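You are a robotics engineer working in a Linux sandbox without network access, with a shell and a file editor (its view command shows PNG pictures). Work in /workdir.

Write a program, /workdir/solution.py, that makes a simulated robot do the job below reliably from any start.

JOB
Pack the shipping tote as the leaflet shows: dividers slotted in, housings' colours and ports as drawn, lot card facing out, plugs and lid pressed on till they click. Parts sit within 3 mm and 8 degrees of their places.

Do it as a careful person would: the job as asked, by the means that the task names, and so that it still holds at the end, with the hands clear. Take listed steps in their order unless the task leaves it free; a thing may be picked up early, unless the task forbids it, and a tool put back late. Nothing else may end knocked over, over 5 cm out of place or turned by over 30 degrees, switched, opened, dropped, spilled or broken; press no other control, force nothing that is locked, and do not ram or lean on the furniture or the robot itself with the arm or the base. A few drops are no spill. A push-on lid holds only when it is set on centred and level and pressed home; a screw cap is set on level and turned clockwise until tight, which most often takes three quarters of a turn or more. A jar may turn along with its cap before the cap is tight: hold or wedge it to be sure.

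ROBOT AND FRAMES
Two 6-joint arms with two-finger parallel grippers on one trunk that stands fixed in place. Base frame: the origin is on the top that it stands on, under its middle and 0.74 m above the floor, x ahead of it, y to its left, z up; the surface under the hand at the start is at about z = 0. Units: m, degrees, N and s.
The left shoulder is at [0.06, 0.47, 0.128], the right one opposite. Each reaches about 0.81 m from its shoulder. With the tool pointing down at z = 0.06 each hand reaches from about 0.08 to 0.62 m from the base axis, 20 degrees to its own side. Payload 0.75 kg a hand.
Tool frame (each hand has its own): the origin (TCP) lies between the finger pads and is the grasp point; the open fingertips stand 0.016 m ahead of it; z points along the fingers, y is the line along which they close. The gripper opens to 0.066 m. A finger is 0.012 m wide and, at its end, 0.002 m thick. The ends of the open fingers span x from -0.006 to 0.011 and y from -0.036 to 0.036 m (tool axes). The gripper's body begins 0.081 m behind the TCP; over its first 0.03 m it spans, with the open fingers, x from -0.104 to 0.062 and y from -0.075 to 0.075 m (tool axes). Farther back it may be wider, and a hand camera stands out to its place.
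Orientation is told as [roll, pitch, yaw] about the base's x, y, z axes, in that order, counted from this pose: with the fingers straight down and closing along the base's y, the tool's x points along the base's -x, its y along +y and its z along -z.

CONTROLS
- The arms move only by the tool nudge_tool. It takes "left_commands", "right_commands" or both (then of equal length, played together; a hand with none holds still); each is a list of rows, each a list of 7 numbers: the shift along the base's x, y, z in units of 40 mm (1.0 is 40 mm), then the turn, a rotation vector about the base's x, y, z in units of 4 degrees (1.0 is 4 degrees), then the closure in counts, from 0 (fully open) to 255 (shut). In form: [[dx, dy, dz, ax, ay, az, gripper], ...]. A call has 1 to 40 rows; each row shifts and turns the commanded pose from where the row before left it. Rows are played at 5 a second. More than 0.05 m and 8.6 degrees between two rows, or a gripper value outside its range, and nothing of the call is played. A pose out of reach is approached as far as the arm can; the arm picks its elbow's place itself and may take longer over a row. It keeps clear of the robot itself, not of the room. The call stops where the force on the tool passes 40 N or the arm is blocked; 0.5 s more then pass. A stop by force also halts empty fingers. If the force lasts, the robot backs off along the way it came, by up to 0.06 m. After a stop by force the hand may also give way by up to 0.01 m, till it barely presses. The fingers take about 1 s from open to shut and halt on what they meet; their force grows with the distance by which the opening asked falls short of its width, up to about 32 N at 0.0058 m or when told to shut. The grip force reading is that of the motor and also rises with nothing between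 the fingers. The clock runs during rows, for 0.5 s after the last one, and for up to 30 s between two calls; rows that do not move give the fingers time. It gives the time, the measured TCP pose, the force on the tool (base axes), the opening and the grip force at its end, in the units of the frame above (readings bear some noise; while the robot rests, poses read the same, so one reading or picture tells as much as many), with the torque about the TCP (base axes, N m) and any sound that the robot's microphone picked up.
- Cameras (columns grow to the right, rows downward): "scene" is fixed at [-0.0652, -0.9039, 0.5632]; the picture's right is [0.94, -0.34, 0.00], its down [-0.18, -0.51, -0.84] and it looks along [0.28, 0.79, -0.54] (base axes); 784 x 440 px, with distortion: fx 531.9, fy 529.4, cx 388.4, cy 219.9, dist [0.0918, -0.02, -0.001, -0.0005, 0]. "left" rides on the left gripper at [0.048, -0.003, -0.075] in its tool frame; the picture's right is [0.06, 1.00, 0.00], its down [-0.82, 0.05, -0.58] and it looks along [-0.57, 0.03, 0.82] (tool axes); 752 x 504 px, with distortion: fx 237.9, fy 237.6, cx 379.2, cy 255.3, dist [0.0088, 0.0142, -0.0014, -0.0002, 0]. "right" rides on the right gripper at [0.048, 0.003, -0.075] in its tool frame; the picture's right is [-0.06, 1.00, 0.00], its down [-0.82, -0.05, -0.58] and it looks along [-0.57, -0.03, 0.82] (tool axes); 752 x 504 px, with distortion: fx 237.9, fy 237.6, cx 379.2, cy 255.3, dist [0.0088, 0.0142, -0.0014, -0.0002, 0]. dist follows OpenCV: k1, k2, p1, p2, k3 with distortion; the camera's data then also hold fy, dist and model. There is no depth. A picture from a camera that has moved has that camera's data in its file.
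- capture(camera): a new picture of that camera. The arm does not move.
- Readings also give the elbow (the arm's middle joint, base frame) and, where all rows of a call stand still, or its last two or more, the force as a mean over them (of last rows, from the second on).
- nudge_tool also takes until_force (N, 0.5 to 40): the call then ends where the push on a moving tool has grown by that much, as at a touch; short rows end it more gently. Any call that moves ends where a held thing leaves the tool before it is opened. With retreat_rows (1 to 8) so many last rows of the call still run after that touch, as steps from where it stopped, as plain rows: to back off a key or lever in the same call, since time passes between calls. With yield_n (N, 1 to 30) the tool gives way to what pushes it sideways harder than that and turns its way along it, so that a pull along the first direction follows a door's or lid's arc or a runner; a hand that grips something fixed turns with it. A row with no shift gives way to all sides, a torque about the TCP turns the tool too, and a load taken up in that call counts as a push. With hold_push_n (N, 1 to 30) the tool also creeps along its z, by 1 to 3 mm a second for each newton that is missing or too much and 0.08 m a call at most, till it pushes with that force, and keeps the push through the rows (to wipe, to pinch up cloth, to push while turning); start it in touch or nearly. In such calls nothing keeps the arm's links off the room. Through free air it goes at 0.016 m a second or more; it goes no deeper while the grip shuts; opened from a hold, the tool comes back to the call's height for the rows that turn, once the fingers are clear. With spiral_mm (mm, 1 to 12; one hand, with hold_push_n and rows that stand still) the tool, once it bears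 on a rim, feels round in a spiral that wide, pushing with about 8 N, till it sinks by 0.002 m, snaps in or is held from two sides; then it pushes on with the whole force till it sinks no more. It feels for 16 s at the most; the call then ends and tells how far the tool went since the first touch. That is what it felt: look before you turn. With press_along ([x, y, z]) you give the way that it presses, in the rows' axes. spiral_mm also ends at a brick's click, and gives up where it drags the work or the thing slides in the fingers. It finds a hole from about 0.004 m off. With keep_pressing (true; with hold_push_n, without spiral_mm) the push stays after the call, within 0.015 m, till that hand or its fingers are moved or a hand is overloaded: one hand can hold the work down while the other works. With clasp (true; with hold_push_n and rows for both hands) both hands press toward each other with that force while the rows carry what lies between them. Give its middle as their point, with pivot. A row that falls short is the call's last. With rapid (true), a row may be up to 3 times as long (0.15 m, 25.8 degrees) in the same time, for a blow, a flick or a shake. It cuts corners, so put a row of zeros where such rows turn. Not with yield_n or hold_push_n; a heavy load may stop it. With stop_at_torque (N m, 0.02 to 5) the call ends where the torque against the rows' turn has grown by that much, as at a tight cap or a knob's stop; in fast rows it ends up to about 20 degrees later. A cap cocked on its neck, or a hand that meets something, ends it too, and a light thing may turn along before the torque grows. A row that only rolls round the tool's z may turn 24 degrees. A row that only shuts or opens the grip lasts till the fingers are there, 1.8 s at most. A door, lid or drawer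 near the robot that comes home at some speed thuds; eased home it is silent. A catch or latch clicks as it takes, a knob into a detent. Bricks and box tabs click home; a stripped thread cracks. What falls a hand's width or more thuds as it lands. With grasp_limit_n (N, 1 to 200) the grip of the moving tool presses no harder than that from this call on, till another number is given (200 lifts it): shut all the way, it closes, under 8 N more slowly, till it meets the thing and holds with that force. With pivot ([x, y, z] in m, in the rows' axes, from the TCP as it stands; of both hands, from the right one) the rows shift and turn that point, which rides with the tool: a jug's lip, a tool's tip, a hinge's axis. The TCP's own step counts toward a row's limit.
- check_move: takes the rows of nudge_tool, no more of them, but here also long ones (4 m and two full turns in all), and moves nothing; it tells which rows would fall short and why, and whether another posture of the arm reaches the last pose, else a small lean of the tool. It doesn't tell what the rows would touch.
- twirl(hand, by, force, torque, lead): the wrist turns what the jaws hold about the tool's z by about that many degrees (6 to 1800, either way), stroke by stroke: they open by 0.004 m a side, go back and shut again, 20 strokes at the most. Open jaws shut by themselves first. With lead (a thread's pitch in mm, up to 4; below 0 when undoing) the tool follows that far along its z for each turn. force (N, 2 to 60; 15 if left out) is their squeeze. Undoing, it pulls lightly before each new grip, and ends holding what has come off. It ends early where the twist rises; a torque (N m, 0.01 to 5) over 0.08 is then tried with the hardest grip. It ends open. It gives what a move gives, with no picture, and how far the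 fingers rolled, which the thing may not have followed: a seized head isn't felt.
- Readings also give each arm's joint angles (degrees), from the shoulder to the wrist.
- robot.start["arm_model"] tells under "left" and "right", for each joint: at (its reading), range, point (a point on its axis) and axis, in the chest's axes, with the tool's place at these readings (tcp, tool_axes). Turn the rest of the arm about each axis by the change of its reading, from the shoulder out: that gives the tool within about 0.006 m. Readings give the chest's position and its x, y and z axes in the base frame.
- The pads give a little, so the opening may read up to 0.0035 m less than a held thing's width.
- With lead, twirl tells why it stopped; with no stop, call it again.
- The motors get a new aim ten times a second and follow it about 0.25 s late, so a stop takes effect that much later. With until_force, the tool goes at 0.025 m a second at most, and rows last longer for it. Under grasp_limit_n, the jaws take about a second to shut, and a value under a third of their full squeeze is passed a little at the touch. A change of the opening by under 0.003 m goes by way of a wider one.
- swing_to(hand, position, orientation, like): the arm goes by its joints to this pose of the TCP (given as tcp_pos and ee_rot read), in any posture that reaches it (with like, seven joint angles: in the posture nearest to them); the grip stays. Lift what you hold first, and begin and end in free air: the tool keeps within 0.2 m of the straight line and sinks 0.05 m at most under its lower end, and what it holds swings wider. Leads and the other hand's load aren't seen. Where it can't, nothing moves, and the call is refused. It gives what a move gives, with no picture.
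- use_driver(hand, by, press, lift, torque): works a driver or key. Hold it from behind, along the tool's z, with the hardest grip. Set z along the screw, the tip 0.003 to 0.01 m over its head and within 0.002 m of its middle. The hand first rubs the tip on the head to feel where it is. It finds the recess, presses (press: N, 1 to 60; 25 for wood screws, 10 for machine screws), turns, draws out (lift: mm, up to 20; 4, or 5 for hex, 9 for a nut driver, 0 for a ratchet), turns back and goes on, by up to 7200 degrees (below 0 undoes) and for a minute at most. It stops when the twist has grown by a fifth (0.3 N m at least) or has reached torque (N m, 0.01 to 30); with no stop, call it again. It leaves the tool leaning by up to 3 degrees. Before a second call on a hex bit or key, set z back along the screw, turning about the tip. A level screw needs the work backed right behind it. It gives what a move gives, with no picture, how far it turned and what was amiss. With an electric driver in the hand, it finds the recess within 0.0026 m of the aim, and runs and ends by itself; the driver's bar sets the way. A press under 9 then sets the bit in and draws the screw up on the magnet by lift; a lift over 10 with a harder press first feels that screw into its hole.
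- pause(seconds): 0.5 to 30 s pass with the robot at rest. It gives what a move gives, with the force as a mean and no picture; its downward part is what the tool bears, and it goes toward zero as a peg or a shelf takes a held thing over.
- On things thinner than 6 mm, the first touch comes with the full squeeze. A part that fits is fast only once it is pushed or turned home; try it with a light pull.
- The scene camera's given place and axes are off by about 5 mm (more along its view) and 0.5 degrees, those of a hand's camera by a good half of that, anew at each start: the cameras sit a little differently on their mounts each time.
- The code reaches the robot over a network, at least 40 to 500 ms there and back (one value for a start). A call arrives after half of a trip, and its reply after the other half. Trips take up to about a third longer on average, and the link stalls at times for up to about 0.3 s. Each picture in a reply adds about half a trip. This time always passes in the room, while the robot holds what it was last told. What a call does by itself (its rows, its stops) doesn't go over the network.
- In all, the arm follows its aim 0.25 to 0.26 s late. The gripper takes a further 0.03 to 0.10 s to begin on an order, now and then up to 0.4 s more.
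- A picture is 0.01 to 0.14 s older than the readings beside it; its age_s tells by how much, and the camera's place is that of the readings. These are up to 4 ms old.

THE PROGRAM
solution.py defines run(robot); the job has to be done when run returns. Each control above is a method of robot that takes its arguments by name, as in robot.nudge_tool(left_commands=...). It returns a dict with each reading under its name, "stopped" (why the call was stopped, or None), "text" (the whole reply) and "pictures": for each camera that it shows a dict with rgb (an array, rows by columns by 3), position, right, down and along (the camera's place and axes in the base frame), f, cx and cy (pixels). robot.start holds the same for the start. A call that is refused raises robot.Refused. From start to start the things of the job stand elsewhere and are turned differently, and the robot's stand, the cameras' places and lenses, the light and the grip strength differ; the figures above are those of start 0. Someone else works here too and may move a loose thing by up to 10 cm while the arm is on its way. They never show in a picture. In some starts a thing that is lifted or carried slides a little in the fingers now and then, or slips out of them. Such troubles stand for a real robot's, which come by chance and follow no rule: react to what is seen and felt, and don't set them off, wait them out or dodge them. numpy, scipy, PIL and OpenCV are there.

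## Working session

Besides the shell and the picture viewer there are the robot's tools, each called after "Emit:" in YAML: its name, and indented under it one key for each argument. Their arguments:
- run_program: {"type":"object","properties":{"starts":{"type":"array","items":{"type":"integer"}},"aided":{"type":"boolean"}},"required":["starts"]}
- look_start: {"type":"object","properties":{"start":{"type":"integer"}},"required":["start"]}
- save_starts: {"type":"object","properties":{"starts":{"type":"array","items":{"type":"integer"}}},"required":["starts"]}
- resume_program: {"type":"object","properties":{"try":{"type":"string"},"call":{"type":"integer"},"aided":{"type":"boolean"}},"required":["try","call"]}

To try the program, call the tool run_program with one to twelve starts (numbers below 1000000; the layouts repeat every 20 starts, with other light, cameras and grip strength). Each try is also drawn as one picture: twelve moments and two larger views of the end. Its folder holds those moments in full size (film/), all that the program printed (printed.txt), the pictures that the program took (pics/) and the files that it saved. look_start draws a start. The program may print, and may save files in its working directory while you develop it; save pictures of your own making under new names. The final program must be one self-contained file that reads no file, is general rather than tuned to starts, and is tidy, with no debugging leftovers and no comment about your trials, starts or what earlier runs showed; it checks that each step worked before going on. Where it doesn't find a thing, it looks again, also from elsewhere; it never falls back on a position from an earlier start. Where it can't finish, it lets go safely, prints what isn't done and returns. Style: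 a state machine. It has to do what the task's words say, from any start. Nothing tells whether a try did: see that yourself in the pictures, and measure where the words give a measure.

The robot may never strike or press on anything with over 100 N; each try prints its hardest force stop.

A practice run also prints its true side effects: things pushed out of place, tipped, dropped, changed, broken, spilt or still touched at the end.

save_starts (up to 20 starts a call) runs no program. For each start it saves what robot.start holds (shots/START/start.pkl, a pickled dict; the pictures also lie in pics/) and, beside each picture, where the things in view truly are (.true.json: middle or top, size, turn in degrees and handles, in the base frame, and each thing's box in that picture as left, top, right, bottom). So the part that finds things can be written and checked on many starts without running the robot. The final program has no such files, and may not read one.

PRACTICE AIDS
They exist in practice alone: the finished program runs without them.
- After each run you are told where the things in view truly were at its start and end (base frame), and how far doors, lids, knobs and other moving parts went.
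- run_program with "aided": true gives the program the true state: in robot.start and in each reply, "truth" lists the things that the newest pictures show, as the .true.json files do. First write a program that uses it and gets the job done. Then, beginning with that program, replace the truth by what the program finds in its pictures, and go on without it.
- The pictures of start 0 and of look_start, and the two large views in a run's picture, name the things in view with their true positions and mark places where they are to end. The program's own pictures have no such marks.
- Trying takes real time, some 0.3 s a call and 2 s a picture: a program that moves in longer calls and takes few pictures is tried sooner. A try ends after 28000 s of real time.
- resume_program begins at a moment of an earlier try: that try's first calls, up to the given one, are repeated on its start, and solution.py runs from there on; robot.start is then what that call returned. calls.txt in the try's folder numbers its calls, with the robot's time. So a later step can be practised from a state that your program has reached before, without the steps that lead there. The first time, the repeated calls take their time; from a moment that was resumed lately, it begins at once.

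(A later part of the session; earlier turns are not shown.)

View /workdir/v/m1.png

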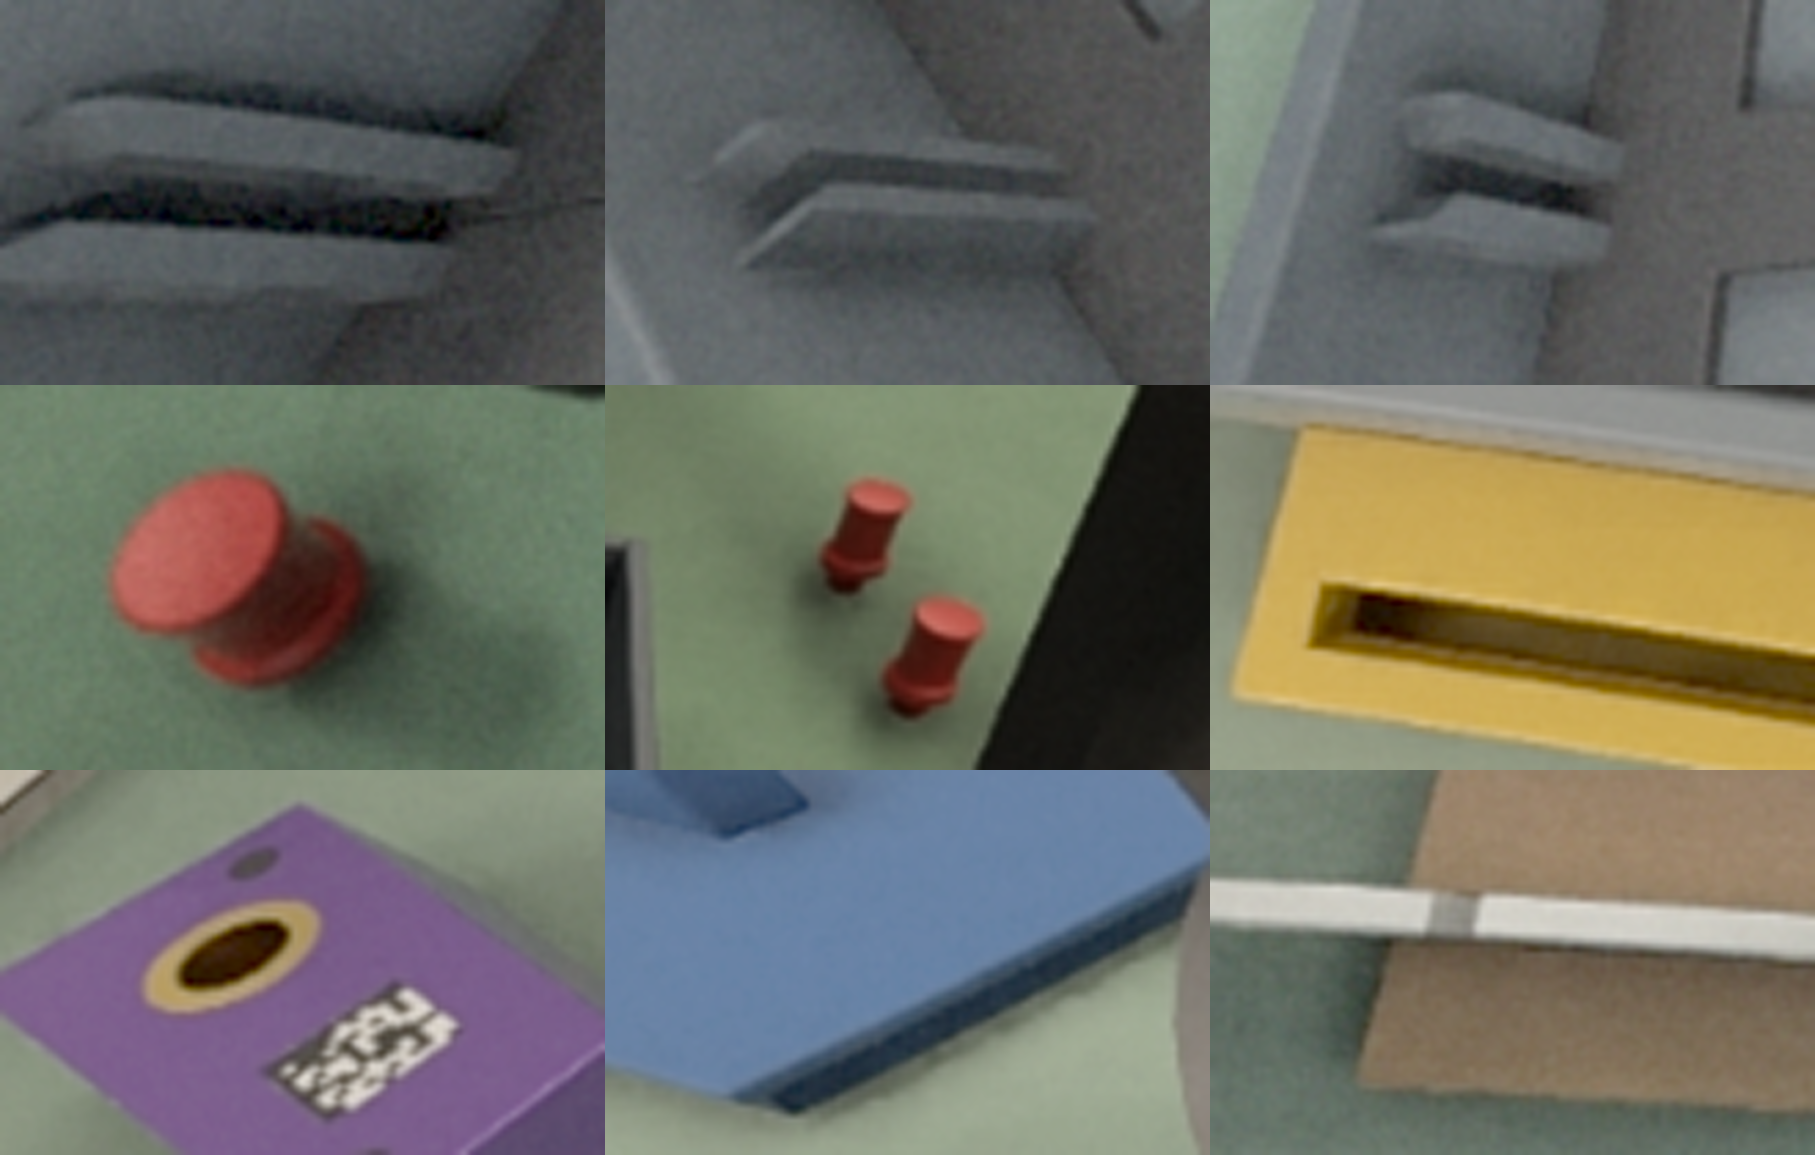

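```bash
cd /workdir && cat >> dev/data.py <<'E'
def proj(pic,X):
    z=np.maximum(X[...,2],1e-4);x=X[...,0]/z;y=X[...,1]/z;k1,k2,p1,p2,k3=pic['dist'];r=np.minimum(x*x+y*y,6)
    g=1+r*(k1+r*(k2+r*k3))
    return np.stack([pic['f']*(x*g+2*p1*x*y+p2*(r+2*x*x))+pic['cx'],pic['fy']*(y*g+p1*(r+2*y*y)+2*p2*x*y)+pic['cy']],-1)
def rays(pic,uv):
    K=np.array([[pic['f'],0,pic['cx']],[0,pic['fy'],pic['cy']],[0,0,1]])
    n=cv2.undistortPointsIter(np.array(uv,float).reshape(-1,1,2),K,np.array(pic['dist'],float),None,None,(3,30,1e-8)).reshape(-1,2)
    return np.c_[n,np.ones(len(n))]
def ap(M,P): return np.asarray(P)@M[:3,:3].T+M[:3,3]
inv=np.linalg.inv
def ex(v): return T(Rot.from_rotvec(v[3:]).as_matrix(),v[:3])
def lg(M): return np.r_[M[:3,3],Rot.from_matrix(M[:3,:3]).as_rotvec()]
def rect(cx,cy,z,a,b):
    P=[(cx-a,cy-b,z),(cx+a,cy-b,z),(cx+a,cy+b,z),(cx-a,cy+b,z)]
    return [(P[i],P[(i+1)%4]) for i in range(4)]
def draw(im,pic,M,segs,col=(0,255,255),s=1):
    for a,b in segs:
        X=ap(M,np.linspace(a,b,30));X=X[X[:,2]>0.01]
        if len(X)>1: cv2.polylines(im,[np.round(((proj(pic,X)+.5)*s-.5)*16).astype(np.int32)],False,col,1,cv2.LINE_AA,4)
def gam(a,g=0.6): return (255*(a/255.)**g).astype(np.uint8)
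def true(c,name): return [t for t in c['truth'] if t['name']==name]
def tpose(t,dy=0): 
    R=rz(np.radians(t['yaw']));return T(R,np.array([*t['centre'][:2],t['foot_top_z'][0]])+R[:,1]*dy)
E
python3 - <<'E'
import sys; sys.path.insert(0,'/workdir/dev')
from data import *
segs=rect(0,0,.05,.116,.068)+rect(0,0,.05,.112,.064)
for i in (-1,0,1):
    for j in (-1,1): segs+=rect(i*.074,j*.033,.008,.031,.015)
ims=[]
for s,ids in [(17,[18,22,38]),(6,[18,25,40])]:
    C=caps(f'005_start{s}');W=tpose(true(C[18],'shipping tote')[0],.009)
    for i in ids:
        c=C[i];im=gam(bgr(c));draw(im,c['pic'],inv(c['C'])@W,segs);ims.append(im[::-1,::-1][150:])
    for i in [0,10,18,22,30]: print(lg(inv(C[i]['tool'])@C[i]['C'])*[1e3,1e3,1e3,57.3,57.3,57.3])
    print(set((t['name'],tuple(t['size']),str(t.get('handles'))) for c in C for t in c['truth']))
mont(ims,3,'v/m1.png',0.85)
E
```

```text
[ 47.43  -2.7  -75.55 -28.06 -26.49  83.64]
[ 47.17  -3.05 -75.66 -28.06 -26.52  83.66]
[ 47.04  -2.96 -75.55 -28.08 -26.41  83.69]
[ 47.24  -2.83 -75.55 -28.06 -26.51  83.69]
[ 48.22  -2.76 -75.68 -28.08 -26.45  83.69]
{('valve housing', (0.06, 0.028, 0.022), 'None'), ('short divider', (0.126, 0.003, 0.032), 'None'), ('lot card', (0.06, 0.002, 0.04), 'None'), ('long divider', (0.222, 0.003, 0.032), 'None'), ('port plug', (0.015, 0.015, 0.021), 'None'), ('shipping tote', (0.232, 0.154, 0.05), 'None')}
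[ 47.87  -2.4  -75.47 -28.16 -26.37  83.78]
[ 47.96  -2.58 -75.42 -28.06 -26.44  83.76]
[ 47.73  -2.68 -75.35 -28.11 -26.41  83.8 ]
[ 47.76  -2.5  -75.38 -28.09 -26.48  83.74]
[ 47.15  -3.12 -75.5  -28.01 -26.58  83.77]
{('valve housing', (0.06, 0.028, 0.022), 'None'), ('short divider', (0.126, 0.003, 0.032), 'None'), ('lot card', (0.06, 0.002, 0.04), 'None'), ('long divider', (0.222, 0.003, 0.032), 'None'), ('port plug', (0.015, 0.015, 0.021), 'None'), ('shipping tote', (0.232, 0.154, 0.05), 'None')}
```

View /workdir/v/m1.png

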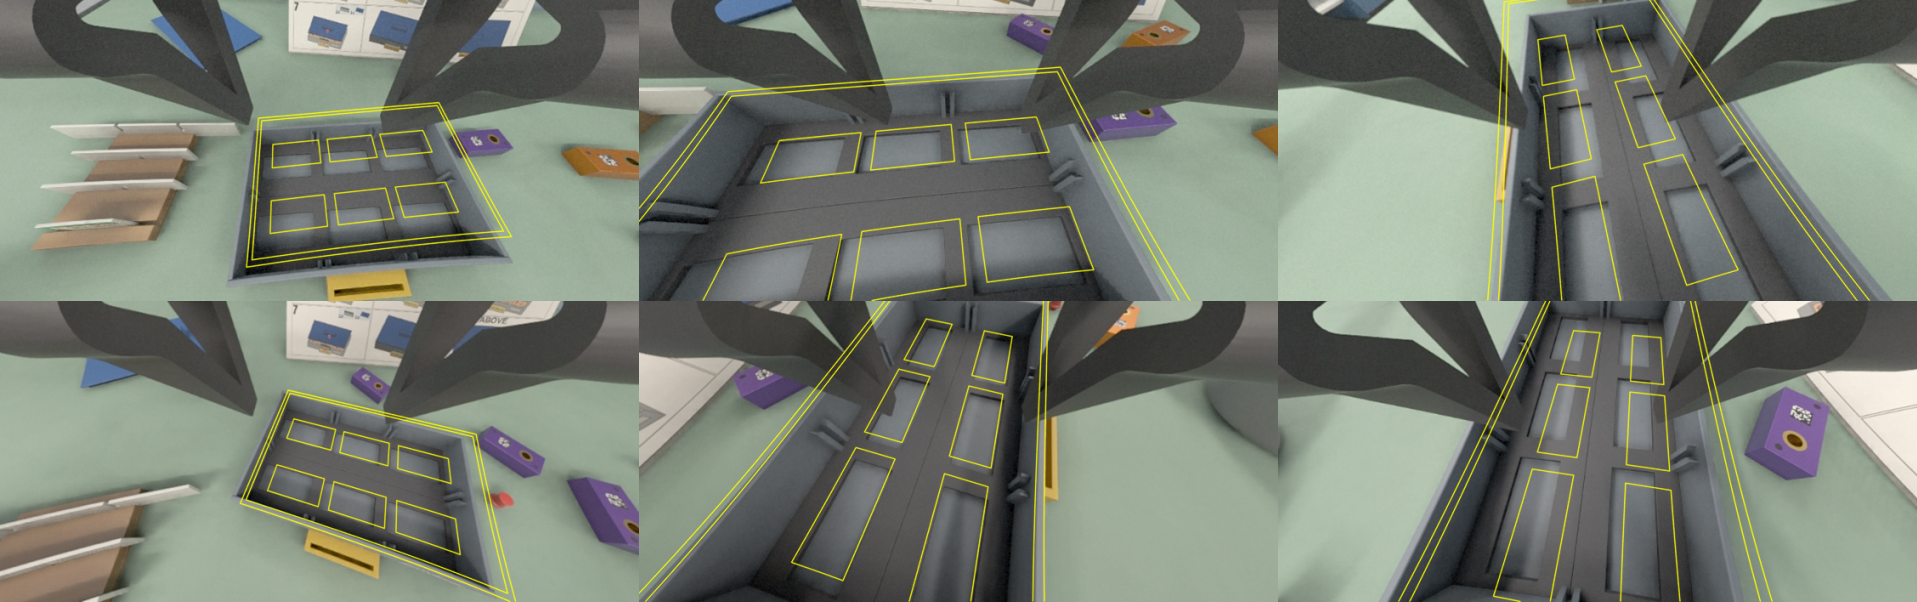

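```bash
cd /workdir && python3 - <<'E'
import sys; sys.path.insert(0,'/workdir/dev')
from data import *
C=caps('005_start6')
ims=[gam(bgr(C[i]),.5) for i in (4,1,3)]
a=cv2.resize(gam(bgr(C[4]),.5)[180:264,220:345],(752,504),interpolation=cv2.INTER_CUBIC)
b=cv2.resize(gam(bgr(C[2]),.5)[180:264,315:440],(752,504),interpolation=cv2.INTER_CUBIC)
s=cv2.imread('shots/12/pics/000_scene.png')
c=cv2.resize(gam(s,.45)[20:170,270:495],(752,504),interpolation=cv2.INTER_CUBIC)
mont(ims+[a,b,c],3,'v/m1.png',0.85)
E
```

```text
(no output)
```

View /workdir/v/m1.png

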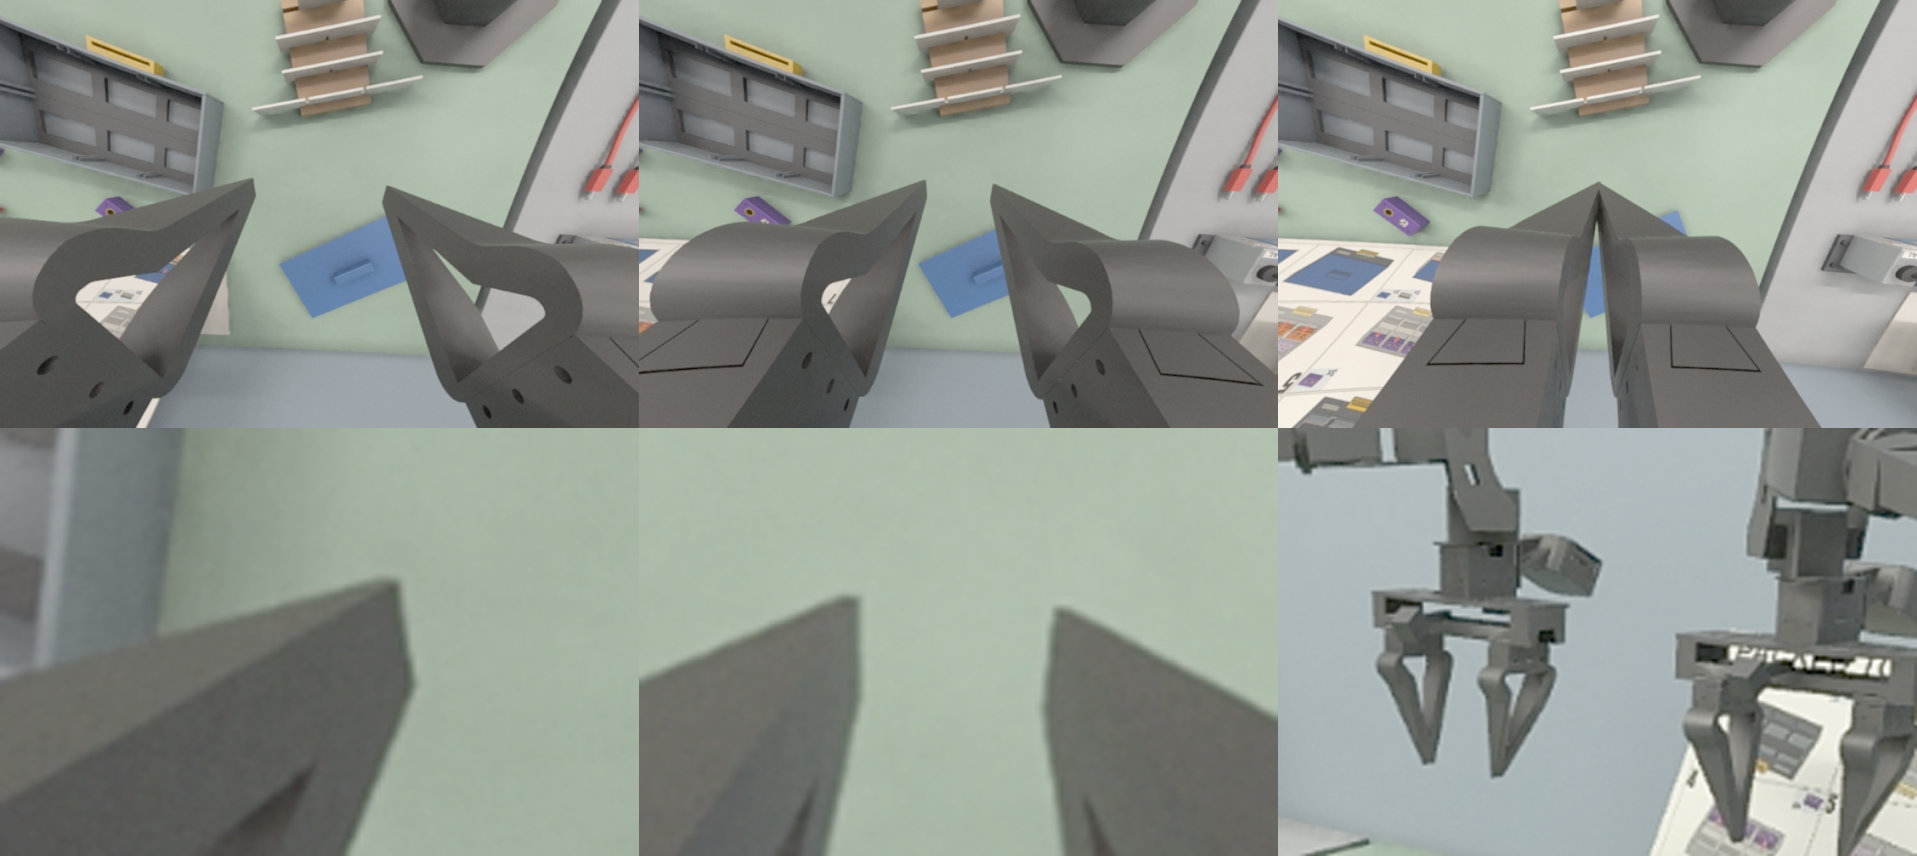

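```bash
cd /workdir && cat >> dev/data.py <<'E'
from scipy.optimize import least_squares
def profile(img,uv,n,half,along=(-1.5,0,1.5),step=0.5):
    s=np.arange(-half,half+1e-6,step);t=np.c_[-n[:,1],n[:,0]];out=0
    for a in along:
        G=(uv[:,None]+a*t[:,None]+s[None,:,None]*n[:,None]).astype(np.float32)
        out=out+cv2.remap(img,G[...,0],G[...,1],cv2.INTER_CUBIC,borderMode=cv2.BORDER_REPLICATE)
    return s,out/len(along)
def peak(s,g,w=None):
    k=np.argmax((g if w is None else g*w)[:,1:-1]*((g[:,1:-1]>=g[:,:-2])&(g[:,1:-1]>=g[:,2:])),1)+1;i=np.arange(len(g))
    a,b,c=g[i,k-1],g[i,k],g[i,k+1];den=a-2*b+c
    ok=(b>=a)&(b>=c)&(den<0)
    return s[k]+np.where(ok,0.5*(a-c)/np.where(ok,den,-1),0)*(s[1]-s[0]),np.where(ok,b,0)
def nominal(h):
    m=1 if h=='left' else -1
    return ex(np.r_[.0476,-.0029*m,-.0756,NOMR[h]])
NOMR={}
E
cat > dev/fing.py <<'E'
from data import *
S=[0,1,6,8,13,17];sets=[]
allc={s:caps(f'005_start{s}') for s in S}
for h in SH:
    v=np.array([lg(inv(c['tool'])@c['C']) for s in S for c in allc[s] if c['h']==h]);NOMR[h]=v[:,3:].mean(0);print(h,v.mean(0).round(5).tolist(),v.std(0)*1e3)
    v=np.array([lg(inv(fk(h,qread(h,c['r'])))@c['C']) for s in S for c in allc[s] if c['h']==h]);print(' fk->cam',v.mean(0)*1e3,v.std(0)*1e3)
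    v=np.array([lg(inv(fk(h,qread(h,c['r'])))@c['tool']) for s in S for c in allc[s] if c['h']==h]);print(' fk->tool',v.mean(0)*1e3,v.std(0)*1e3)
for s in S:
    for h,ids in [('left',range(5)),('right',range(5,10))]:
        sets.append((s,h,[allc[s][i] for i in ids]))
# y0, xa, xb, far(x,y), outer tip (x,y), outer knuckle (x,y)
g0=np.array([0,.006,-.006,-.021,.007,.006,.002,.02,.018,-.006,0.])
def segs(g,w):
    out=[]
    for sg in(-1,1):
        y=lambda d:sg*(w/2+d)
        out.append(((g[1]-.002,y(g[0]),.016),(g[2]+.002,y(g[0]),.016),6,sg,(0,-sg,0)))
        out.append(((g[9],y(g[10]),.016),(g[3],y(g[4]),-.055),40,sg,(0,-sg,0)))
        out.append(((g[5],y(g[6]),.016),(g[7],y(g[8]),-.02),20,sg,(1,0,0)))
    return out
def pts(g,w):
    P=[];D=[];N=[];I=[]
    for k,(a,b,n,sg,nn) in enumerate(segs(g,w)):
        a=np.array(a);b=np.array(b);t=np.linspace(0.08,0.9,n)[:,None]
        P.append(a+(b-a)*t);D.append(np.tile((b-a)/np.linalg.norm(b-a),(n,1)));N.append(np.tile(nn,(n,1)));I+=[k]*n
    return np.vstack(P),np.vstack(D),np.vstack(N),np.array(I)
x=np.r_[g0,np.zeros(6*len(sets))];ng=len(g0)
for it,half in enumerate([22,14,8,5,3,3]):
    obs=[]
    for k,(s,h,cs) in enumerate(sets):
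        M=inv(nominal(h)@ex(x[ng+6*k:ng+6+6*k]))
        for c in cs:
            if c['w']<0.005: continue
            P,D,N,I=pts(x[:ng],c['w']);uv=proj(c['pic'],ap(M,P));t=proj(c['pic'],ap(M,P+D*1e-4))-uv;t/=np.linalg.norm(t,axis=1)[:,None];n=np.c_[-t[:,1],t[:,0]]
            n*=np.sign(((proj(c['pic'],ap(M,P+N*1e-4))-uv)*n).sum(1))[:,None]
            ss,pr=profile(c['rgb'].astype(np.float32)@np.float32([.3,.59,.11]),uv,n,half)
            gr=(pr[:,2:]-pr[:,:-2]);gr=gr*(np.roll(pr,4,1)[:,1:-1]<60) if half>4 else gr
            o,st=peak(ss[1:-1],gr);ok=st>10
            obs.append((k,c,ok,(uv+o[:,None]*n)[ok],n[ok],I[ok]))
    def res(x,prior=True):
        r=[]
        for k,c,ok,uv,n,I in obs:
            M=inv(nominal(sets[k][1])@ex(x[ng+6*k:ng+6+6*k]))
            r.append(((proj(c['pic'],ap(M,pts(x[:ng],c['w'])[0][ok]))-uv)*n).sum(1))
        if prior: r+=[(x[ng:].reshape(-1,6)/[.002,.002,.003,.004,.004,.004]).ravel(),(x[:ng]-g0)/[.002,1e-5,1e-5,.02,.02,.003,.003,.02,.02,.003,.003]]
        return np.concatenate(r)
    x=least_squares(res,x,loss='soft_l1',f_scale=max(half/6,1),x_scale=1e-3,max_nfev=8).x
    r=res(x,False);print(half,len(r),np.median(abs(r)),x[:ng]*1e3)
for k,(s,h,cs) in enumerate(sets): print(s,h,x[ng+6*k:ng+6+6*k]*[1e3,1e3,1e3,57.3,57.3,57.3],[c['w'] for c in cs])
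I=np.concatenate([o[5] for o in obs]);print([ (np.median(r[I==i]).round(2),np.median(abs(r[I==i])).round(2)) for i in range(6)])
pickle.dump({(s,h):nominal(h)@ex(x[ng+6*k:ng+6+6*k]) for k,(s,h,cs) in enumerate(sets)},open('/workdir/dev/mounts.pkl','wb'))
E
cd dev && time python3 fing.py
```

```text
left [0.04762, -0.0028, -0.07552, -0.49007, -0.46198, 1.46] [0.4  0.44 0.16 1.09 1.18 1.22]
 fk->cam [  47.6    -2.81  -75.48 -490.78 -462.43 1459.06] [0.43 0.46 0.26 1.13 1.21 1.32]
 fk->tool [-0.08  0.03 -0.    0.06 -0.83 -0.8 ] [0.22 0.2  0.25 0.87 0.84 0.93]
right [0.0476, 0.00297, -0.0758, -0.46876, -0.49825, 1.57489] [0.91 1.15 0.24 1.09 1.2  1.35]
 fk->cam [  47.58    2.98  -75.75 -469.31 -499.18 1575.53] [0.95 1.13 0.34 1.29 1.39 1.44]
 fk->tool [-0.09 -0.03  0.    0.01 -0.88  0.82] [0.25 0.22 0.3  0.83 0.95 0.86]
22 6115 0.3694050332560028 [ -0.09   6.    -6.   -25.49   7.38  11.3   -3.28  18.01  20.55  -0.36   0.09]
14 6014 0.17824718198834347 [  0.14   6.    -6.   -27.87   7.33   8.55   4.27  16.54  16.22  -2.     0.12]
8 6031 0.12213842122657903 [  0.03   6.    -6.   -27.48   7.24   8.48   2.36  15.84  17.57  -1.58  -0.02]
5 5979 0.10597065295641542 [  0.     6.    -6.   -27.3    7.22   8.57   2.07  15.82  17.76  -1.36  -0.05]
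3 5931 0.10086431950676197 [  0.02   6.    -6.   -27.21   7.22   8.61   1.99  15.83  17.78  -1.26  -0.07]
3 5920 0.09944666140253937 [  0.02   6.    -6.   -27.18   7.21   8.61   1.97  15.84  17.75  -1.22  -0.07]
0 left [-0.67 -0.07  1.98  0.01  0.37  0.02] [0.0489, 0.033, 0.0159, 0.0, 0.066]
0 right [ 0.94  2.86  2.9   0.07 -0.01  0.25] [0.0489, 0.033, 0.0159, 0.0, 0.066]
1 left [ 0.23 -2.25  2.69 -0.01  0.27  0.07] [0.049, 0.033, 0.016, 0.0, 0.0655]
1 right [ 1.54 -1.41  0.08  0.22 -0.05  0.11] [0.049, 0.033, 0.016, 0.0, 0.0661]
6 left [ 1.   -3.34 -2.96 -0.    0.32  0.04] [0.049, 0.0331, 0.0159, 0.0, 0.0661]
6 right [-2.63 -0.24 -0.46  0.03 -0.09  0.01] [0.049, 0.0331, 0.0159, 0.0, 0.0661]
8 left [-2.21  3.06  1.67  0.14  0.28  0.06] [0.049, 0.0329, 0.0161, 0.0, 0.066]
8 right [ 1.86 -2.41  3.15  0.46 -0.11  0.12] [0.049, 0.0329, 0.0161, 0.0, 0.0654]
13 left [ 0.7   1.15  2.15  0.    0.32 -0.06] [0.049, 0.0331, 0.0159, 0.0, 0.0661]
13 right [ 1.34  1.77 -0.31 -0.16  0.02 -0.05] [0.049, 0.0331, 0.0159, 0.0, 0.0655]
17 left [-0.48  1.1  -1.37 -0.24  0.17 -0.11] [0.049, 0.0329, 0.0161, 0.0, 0.0655]
17 right [ 0.55 -1.65  3.27 -0.26 -0.08 -0.28] [0.049, 0.0329, 0.0161, 0.0, 0.0655]
[(np.float64(-0.14), np.float64(0.3)), (np.float64(0.01), np.float64(0.09)), (np.float64(-0.03), np.float64(0.12)), (np.float64(-0.15), np.float64(0.31)), (np.float64(0.01), np.float64(0.08)), (np.float64(0.01), np.float64(0.09))]
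real	0m28.058s
user	0m33.407s
sys	0m0.436s
```

```bash
cd /workdir/dev && sed -i 's/g0=np.array(.*/g0=np.array([0,.009,-.0015,-.027,.0072,.0086,.002,.0158,.0177,-.0012,0.])/' fing.py && python3 fing.py | tail -14 | sed -n '1p;14p' && cat > tote1.py <<'E'
from data import *
MT=pickle.load(open('mounts.pkl','rb'))
def fmask(c,Mt):
    m=np.zeros(c['rgb'].shape[:2],np.uint8);w=c['w']
    A=[(x,y,.016) for x in(-.0015,.009) for y in(0,.002)]+[(x,y,-.055) for x in(-.028,.023) for y in(.005,.033)]
    B=[(x,y,z) for x,z in[(.030,-.044),(.031,-.06),(.02,-.075),(-.03,-.055),(-.03,-.09),(0.,-.09)] for y in(.004,.026)]
    for H in(A,B):
        for sg in(-1,1):
            P=(np.array(H)+[0,w/2,0])*[1,sg,1]
            cv2.fillConvexPoly(m,cv2.convexHull(proj(c['pic'],ap(inv(Mt),P)).astype(np.int32)),1)
    return cv2.dilate(m,np.ones((9,9),np.uint8))
names='W wall px py pa pb fz yx yy yz sx sy0 sy1'.split()
g0=np.array([.068,.004,.074,.033,.031,.016,.008,.036,.086,.026,.032,.077,.083])
def model(g,eye):
    W,wall,px,py,pa,pb,fz,yx,yy,yz,sx,sy0,sy1=g;L=.116;H=.05;E=[]
    NS=[np.array(v,float) for v in[(0,-1,0),(1,0,0),(0,1,0),(-1,0,0)]]
    for (a,b),(a0,b0),(ai,bi),n in zip(rect(0,0,H,L,W),rect(0,0,0,L,W),rect(0,0,H,L-wall,W-wall),NS):
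        d=(eye-np.array(rect(0,0,H,L,g0[0])[[tuple(k) for k in NS].index(tuple(n))][0]))@n
        if d<-0.003: E.append((a,b,n,50,0))
        if d>0.003: E.append((a0,b0,n,50,1))
        if d>0.012: E.append((a,b,-n,50,2))
        E.append((ai,bi,n,50,3))
    for i in(-1,0,1):
        for j in(-1,1):
            for (a,b),(a1,_),n in zip(rect(i*px,j*py,fz,pa,pb),rect(i*g0[2],j*g0[3],0,g0[4],g0[5]),NS):
                if (eye-a1)@n>0.005: E.append((a,b,-n,10,4))
    for k,((a,b),n) in enumerate(zip(rect(0,-(yy+W)/2,yz,yx,(yy-W)/2),NS)):
        if k!=2 and (eye-np.array(rect(0,-.077,0,.036,.009)[k][0]))@n<-.002: E.append((a,b,-n,12,5))
    for k,((a,b),n) in enumerate(zip(rect(0,-(sy0+sy1)/2,yz,sx,(sy1-sy0)/2),NS)): E.append((a,b,n,12 if k%2==0 else 2,6))
    P=[];D=[];N=[];I=[]
    for a,b,nn,n,k in E:
        a=np.array(a);b=np.array(b);t=((np.arange(n)+1)/(n+1))[:,None]
        P.append(a+(b-a)*t);D.append(np.tile((b-a)/np.linalg.norm(b-a),(n,1)));N.append(np.tile(nn,(n,1)));I+=[k]*n
    return np.vstack(P),np.vstack(D),np.vstack(N),np.array(I)
walls=[((-.116,-.068,0),(.116,-.064,.05)),((-.116,.064,0),(.116,.068,.05)),((-.116,-.068,0),(-.112,.068,.05)),((.112,-.068,0),(.116,.068,.05))]
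def hidden(P,eye,m=0.002):
    d=eye-P;out=np.zeros(len(P),bool)
    for lo,hi in walls:
        a=(np.array(lo)-m-P)/d;b=(np.array(hi)+m-P)/d
        t0=np.minimum(a,b).max(1);t1=np.maximum(a,b).min(1);out|=(t0<t1)&(t0>0)
    return out
def observe(c,M,g,half,kinds):
    eye=inv(M)[:3,3];P,D,N,I=model(g,eye);pic=c['pic'];X=ap(M,P);uv=proj(pic,X)
    ok=(X[:,2]>.03)&(uv>4).all(1)&(uv<[747,499]).all(1)&~hidden(P,eye)&np.isin(I,kinds)
    ok[ok]=c['mask'][uv[ok,1].astype(int),uv[ok,0].astype(int)]==0
    idx=np.where(ok)[0];P,D,N,I,uv=P[ok],D[ok],N[ok],I[ok],uv[ok]
    t=proj(pic,ap(M,P+D*1e-4))-uv;t/=np.linalg.norm(t,axis=1)[:,None];n=np.c_[-t[:,1],t[:,0]]
    n*=np.sign(((proj(pic,ap(M,P+N*1e-4))-uv)*n).sum(1))[:,None]
    ss,pr=profile(c['f'],uv,n,half);gr=pr[:,2:]-pr[:,:-2]
    cv=np.tile([.3,.59,.11],(len(I),1));cv[I==5]=[.6,.1,-.4]
    o,st=peak(ss[1:-1],(gr*cv[:,None]).sum(2),np.exp(-.5*(ss[1:-1]/half)**2));ok=st>3
    return eye,idx[ok],(uv+o[:,None]*n)[ok],n[ok],I[ok],len(idx)
def fit(c,Ht,g,sched):
    Mt=inv(c['mt']);x=np.zeros(6)
    for half,kinds in sched:
        eye,idx,uv,n,I,tot=observe(c,Mt@inv(Ht@ex(x)),g,half,kinds);P=model(g,eye)[0][idx]
        f=lambda x:np.r_[((proj(c['pic'],ap(Mt@inv(Ht@ex(x)),P))-uv)*n).sum(1)/(half/6),x/([.004]*3+[.08]*3)*(3 if half>10 else .3)]
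        x=least_squares(f,x,loss='cauchy',x_scale=1e-3,max_nfev=15).x
    r=f(x)[:-6]*half/6
    return Ht@ex(x),(abs(r)<1).sum()/tot,np.median(abs(r))
if __name__=='__main__':
    A=[]
    for s in [0,1,6,8,13,17]:
        C=caps(f'005_start{s}');W=None
        W=tpose([t for c in C for t in true(c,'shipping tote')][0],.009)
        for i,c in enumerate(C):
            if true(c,'shipping tote'): W=tpose(true(c,'shipping tote')[0],.009)
            if c['w']<.06: continue
            c.update(s=s,i=i,mt=MT[s,c['h']],W=W,f=c['rgb'].astype(np.float32));c['mask']=fmask(c,c['mt'])
            try:
                if observe(c,inv(c['tool']@c['mt'])@W,g0,3,[0,1,4])[5]<130: continue
                c['H'],c['q'],md=fit(c,inv(W)@c['tool'],g0,[(35,[0,1]),(25,[0,1]),(15,[0,1,4]),(10,[0,1,4]),(6,[0,1,4]),(4,[0,1,4])])
            except Exception as e: continue
            del c['f'];A.append(c)
    print(len(A),np.array([c['q'] for c in A]))
    pickle.dump(A,open('A.pkl','wb'))
E
time python3 tote1.py
```

```text
3 5930 0.09311869355507935 [ -0.04   9.    -1.5  -26.79   7.2    8.91   1.89  16.14  17.7   -0.84  -0.09]
[(np.float64(0.02), np.float64(0.09)), (np.float64(0.01), np.float64(0.09)), (np.float64(-0.03), np.float64(0.12)), (np.float64(-0.0), np.float64(0.1)), (np.float64(0.01), np.float64(0.08)), (np.float64(0.02), np.float64(0.09))]
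159 [0.66 0.63 0.76 0.73 0.67 0.67 0.62 0.65 0.59 0.48 0.66 0.59 0.69 0.55 0.66 0.64 0.58 0.63 0.73 0.53 0.67 0.83 0.61 0.85 0.58 0.81 0.66 0.55 0.52 0.72 0.78 0.62 0.44 0.65 0.61 0.57 0.62 0.45 0.53
 0.66 0.55 0.75 0.73 0.76 0.59 0.8  0.77 0.86 0.66 0.69 0.89 0.85 0.73 0.78 0.59 0.67 0.62 0.64 0.68 0.83 0.61 0.7  0.61 0.56 0.49 0.67 0.68 0.6  0.76 0.63 0.5  0.64 0.55 0.58 0.52 0.66 0.57 0.65
 0.62 0.65 0.63 0.6  0.52 0.45 0.85 0.47 0.48 0.68 0.62 0.56 0.53 0.63 0.52 0.58 0.62 0.61 0.73 0.53 0.72 0.65 0.5  0.41 0.69 0.55 0.64 0.84 0.48 0.71 0.84 0.79 0.52 0.53 0.78 0.66 0.65 0.59 0.65
 0.6  0.37 0.77 0.46 0.64 0.59 0.43 0.74 0.9  0.46 0.7  0.59 0.62 0.68 0.64 0.83 0.6  0.79 0.89 0.59 0.66 0.61 0.46 0.73 0.58 0.69 0.65 0.64 0.57 0.73 0.65 0.39 0.59 0.73 0.58 0.66 0.38 0.72 0.36
 0.64 0.65 0.82]
real	0m9.847s
user	0m9.516s
sys	0m0.503s
```

```bash
cd /workdir/dev && cat > tote2.py <<'E'
from tote1 import *
A=pickle.load(open('A.pkl','rb'));g=g0.copy();ng=len(g)
for it,half in enumerate([8,8,6,5,4,3,3,2.5,2.5]):
    S=np.diag(1/np.full(ng,.005)**2);b=np.zeros(ng);keep=[];R=[];II=[]
    for c in A:
        c['f']=c['rgb'].astype(np.float32);Mt=inv(c['mt'])
        eye,idx,uv,n,I,tot=observe(c,Mt@inv(c['H']),g,half,[0,1,4,5] if it<3 else range(7));del c['f']
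        P0=model(g,eye)[0][idx]
        f=lambda x,P:((proj(c['pic'],ap(Mt@inv(c['H']@ex(x)),P))-uv)*n).sum(1)
        z=np.zeros(6);r=f(z,P0);Jx=np.array([(f(e*1e-6,P0)-r)/1e-6 for e in np.eye(6)]).T;Jg=np.array([(f(z,model(g+e*1e-7,eye)[0][idx])-r)/1e-7 for e in np.eye(ng)]).T
        w=1/(1+(r/(half/6))**2)
        Hx=inv(Jx.T@(w[:,None]*Jx)+np.eye(6)*10);B=Jx.T@(w[:,None]*Jg);bx=Jx.T@(w*r)
        S+=Jg.T@(w[:,None]*Jg)-B.T@Hx@B;b+=Jg.T@(w*r)-B.T@Hx@bx;keep.append((Hx,B,bx));R.append(r);II.append(I);c['q']=(abs(r)<1).sum()/tot;c['cov']=Hx
    dg=-np.linalg.solve(S,b);g+=dg
    for c,(Hx,B,bx) in zip(A,keep): c['H']=c['H']@ex(-Hx@(bx+B@dg))
    R=np.concatenate(R);II=np.concatenate(II)
    print(half,g*1e3)
print(names);print([(k,int((II==k).sum()),float(np.median(R[II==k]).round(2)),float(np.median(abs(R[II==k])).round(2))) for k in range(7)])
print(np.percentile([c['q'] for c in A],[0,5,25,50,100]))
pickle.dump((A,g),open('A2.pkl','wb'))
E
time python3 tote2.py
```

```text
8 [67.66  4.   74.64 33.58 30.97 15.83  7.81 36.71 87.51 22.32 32.   77.   83.  ]
8 [67.33  4.   75.21 34.03 30.85 15.55  7.3  37.06 88.24 20.26 32.   77.   83.  ]
6 [67.07  4.   75.78 34.21 30.74 15.25  6.79 37.19 88.37 19.76 32.   77.   83.  ]
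5 [66.92  3.82 76.34 34.31 30.72 15.09  6.23 37.1  88.38 19.78 31.75 76.68 83.11]
4 [66.86  3.76 76.59 34.32 30.64 14.99  6.06 37.09 88.35 19.84 31.65 76.59 83.12]
3 [66.81  3.77 76.67 34.29 30.64 14.93  6.17 37.08 88.31 19.9  31.62 76.58 83.11]
3 [66.75  3.77 76.79 34.25 30.67 14.88  6.32 37.06 88.25 19.97 31.59 76.56 83.08]
2.5 [66.71  3.78 76.86 34.23 30.72 14.87  6.49 37.05 88.22 20.01 31.58 76.57 83.08]
2.5 [66.68  3.78 76.92 34.21 30.77 14.86  6.69 37.04 88.18 20.02 31.59 76.56 83.08]
['W', 'wall', 'px', 'py', 'pa', 'pb', 'fz', 'yx', 'yy', 'yz', 'sx', 'sy0', 'sy1']
[(0, 13824, 0.03, 0.18), (1, 2649, -0.02, 0.14), (2, 1280, 0.1, 0.23), (3, 6900, -0.07, 0.5), (4, 6576, -0.11, 0.56), (5, 761, -0.02, 0.19), (6, 624, -0.0, 0.64)]
[0.25 0.32 0.43 0.51 0.92]
real	0m14.682s
user	0m14.614s
sys	0m0.268s
```

```bash
cd /workdir/dev && cat >> data.py <<'E'
def ortho(c,M,o,ux,uy,nx,ny,res):
    """picture resampled on a plane; M: model->camera"""
    X=np.array(o,float)+(np.arange(nx)*res)[None,:,None]*np.array(ux)+(np.arange(ny)*res)[:,None,None]*np.array(uy)
    G=proj(c['pic'],ap(M,X)).astype(np.float32)
    return cv2.remap(bgr(c),G[...,0],G[...,1],cv2.INTER_CUBIC)
def grid(im,x0,y0,sx,sy,res,step=10):
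    im=im.copy()
    for k in range(-400,400,step):
        u=int(round((k*1e-3-x0)*sx/res));v=int(round((k*1e-3-y0)*sy/res))
        if 0<=u<im.shape[1]: im[::6,u]=(0,255,255);cv2.putText(im,str(k),(u+2,12),0,.4,(0,255,255))
        if 0<=v<im.shape[0]: im[v,::6]=(0,255,255);cv2.putText(im,str(k),(2,v-2),0,.4,(0,255,255))
    return im
E
python3 - <<'E'
from tote1 import *
A,g=pickle.load(open('A2.pkl','rb'))
ims=[]
for s,i in [(6,22),(6,25),(13,29),(8,21)]:
    c=[c for c in A if (c['s'],c['i'])==(s,i)][0];M=inv(c['H']@c['mt']);print(inv(M)[:3,3]*1e3,c['q'])
    ims.append(grid(gam(ortho(c,M,(-.12,.07,.008),(1,0,0),(0,-1,0),900,525,.24/900),.5),-.12,.07,1,-1,.24/900))
mont(ims,2,'../v/m1.png')
E
```

```text
[ 42.63 -23.08 163.74] 0.6814159292035398
[-67.69 -33.37 156.98] 0.4869281045751634Traceback (most recent call last):
  File "<stdin>", line 5, in <module>
IndexError: list index out of range
```

View /workdir/v/m1.png

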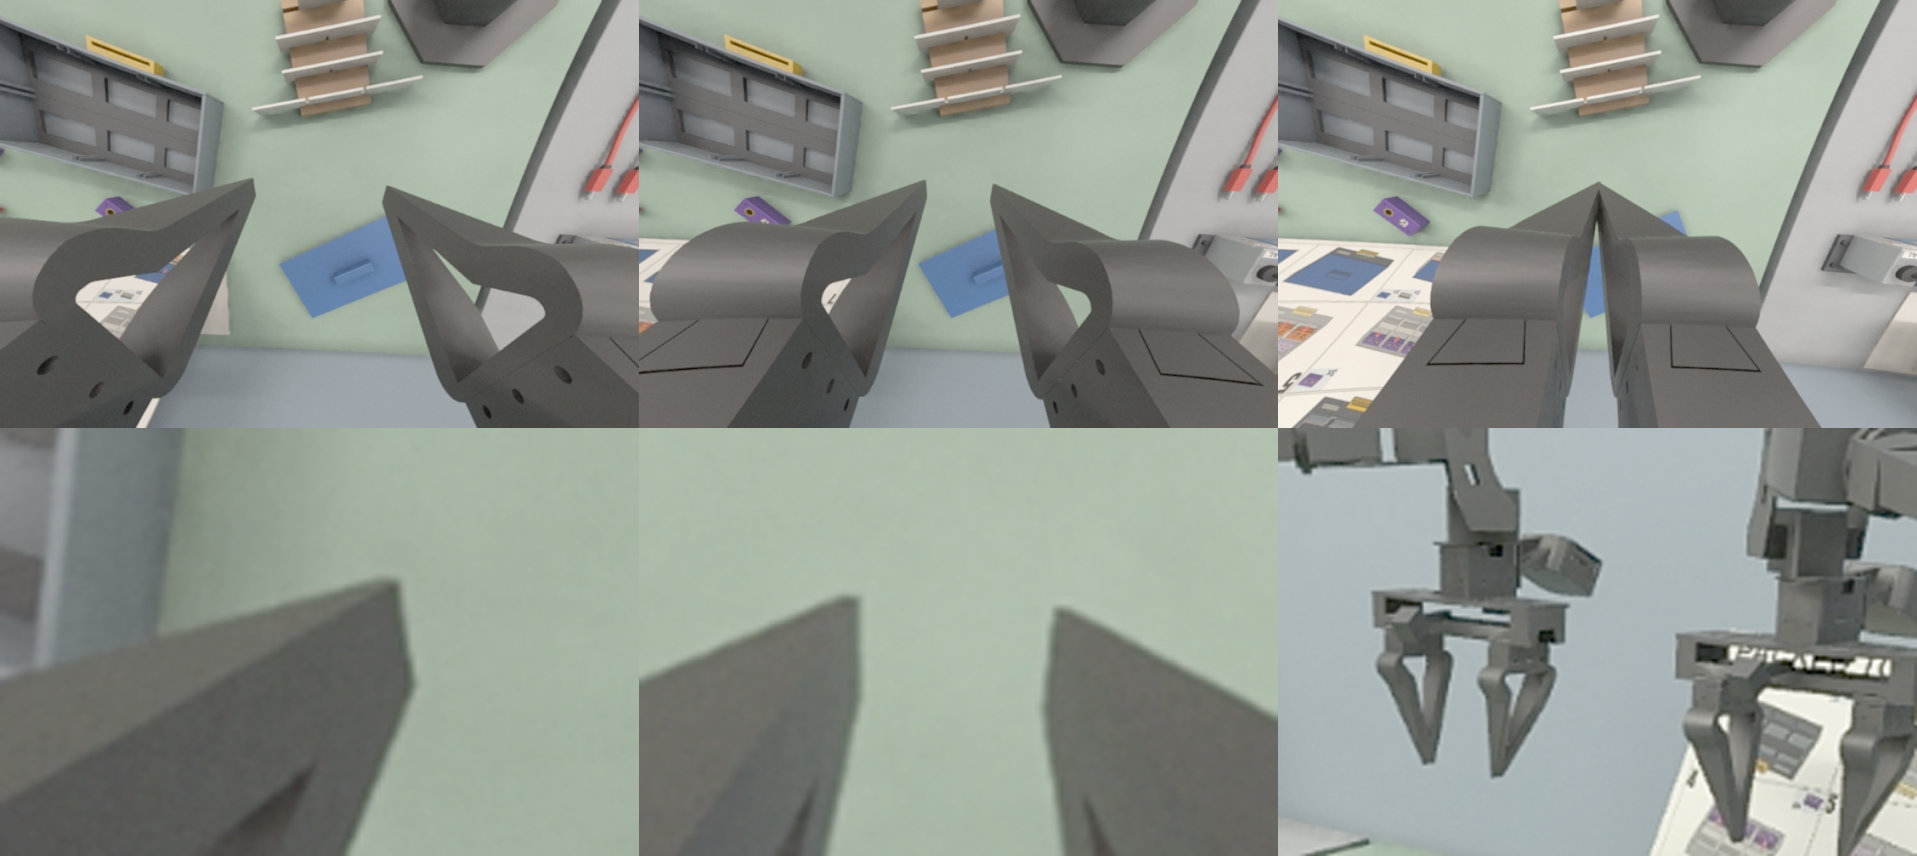

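```bash
cd /workdir/dev && rm ../v/m1.png; python3 - <<'E'
from tote1 import *
A,g=pickle.load(open('A2.pkl','rb'))
ims=[]
for s,i in [(6,22),(6,25),(6,29),(6,18)]:
    c=[c for c in A if (c['s'],c['i'])==(s,i)][0];M=inv(c['H']@c['mt']);print(inv(M)[:3,3]*1e3,c['q'])
    ims.append(grid(gam(ortho(c,M,(-.12,.07,.008),(1,0,0),(0,-1,0),900,525,.24/900),.5),-.12,.07,1,-1,.24/900))
mont(ims,2,'../v/m1.png')
E
```

```text
[ 42.63 -23.08 163.74] 0.6814159292035398
[-67.69 -33.37 156.98] 0.4869281045751634Traceback (most recent call last):
  File "<stdin>", line 5, in <module>
IndexError: list index out of range
```

View /workdir/v/m1.png

```text
The path /workdir/v/m1.png does not exist. Please provide a valid path.
```

```bash
cd /workdir/dev && python3 - <<'E'
from tote1 import *
A,g=pickle.load(open('A2.pkl','rb'))
ims=[]
for s,i in [(6,22),(6,25),(17,29),(6,18)]:
    c=min([c for c in A if c['s']==s],key=lambda c:abs(c['i']-i));M=inv(c['H']@c['mt']);print(inv(M)[:3,3]*1e3,c['q'])
    ims.append(grid(gam(ortho(c,M,(-.12,.07,.008),(1,0,0),(0,-1,0),900,525,.24/900),.5),-.12,.07,1,-1,.24/900))
mont(ims,2,'../v/m1.png')
E
```

```text
[ 42.63 -23.08 163.74] 0.6814159292035398
[-67.69 -33.37 156.98] 0.4869281045751634
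[-56.59   0.22 168.64] 0.5497630331753555
[-32.29 -81.64 285.8 ] 0.43645484949832775
```

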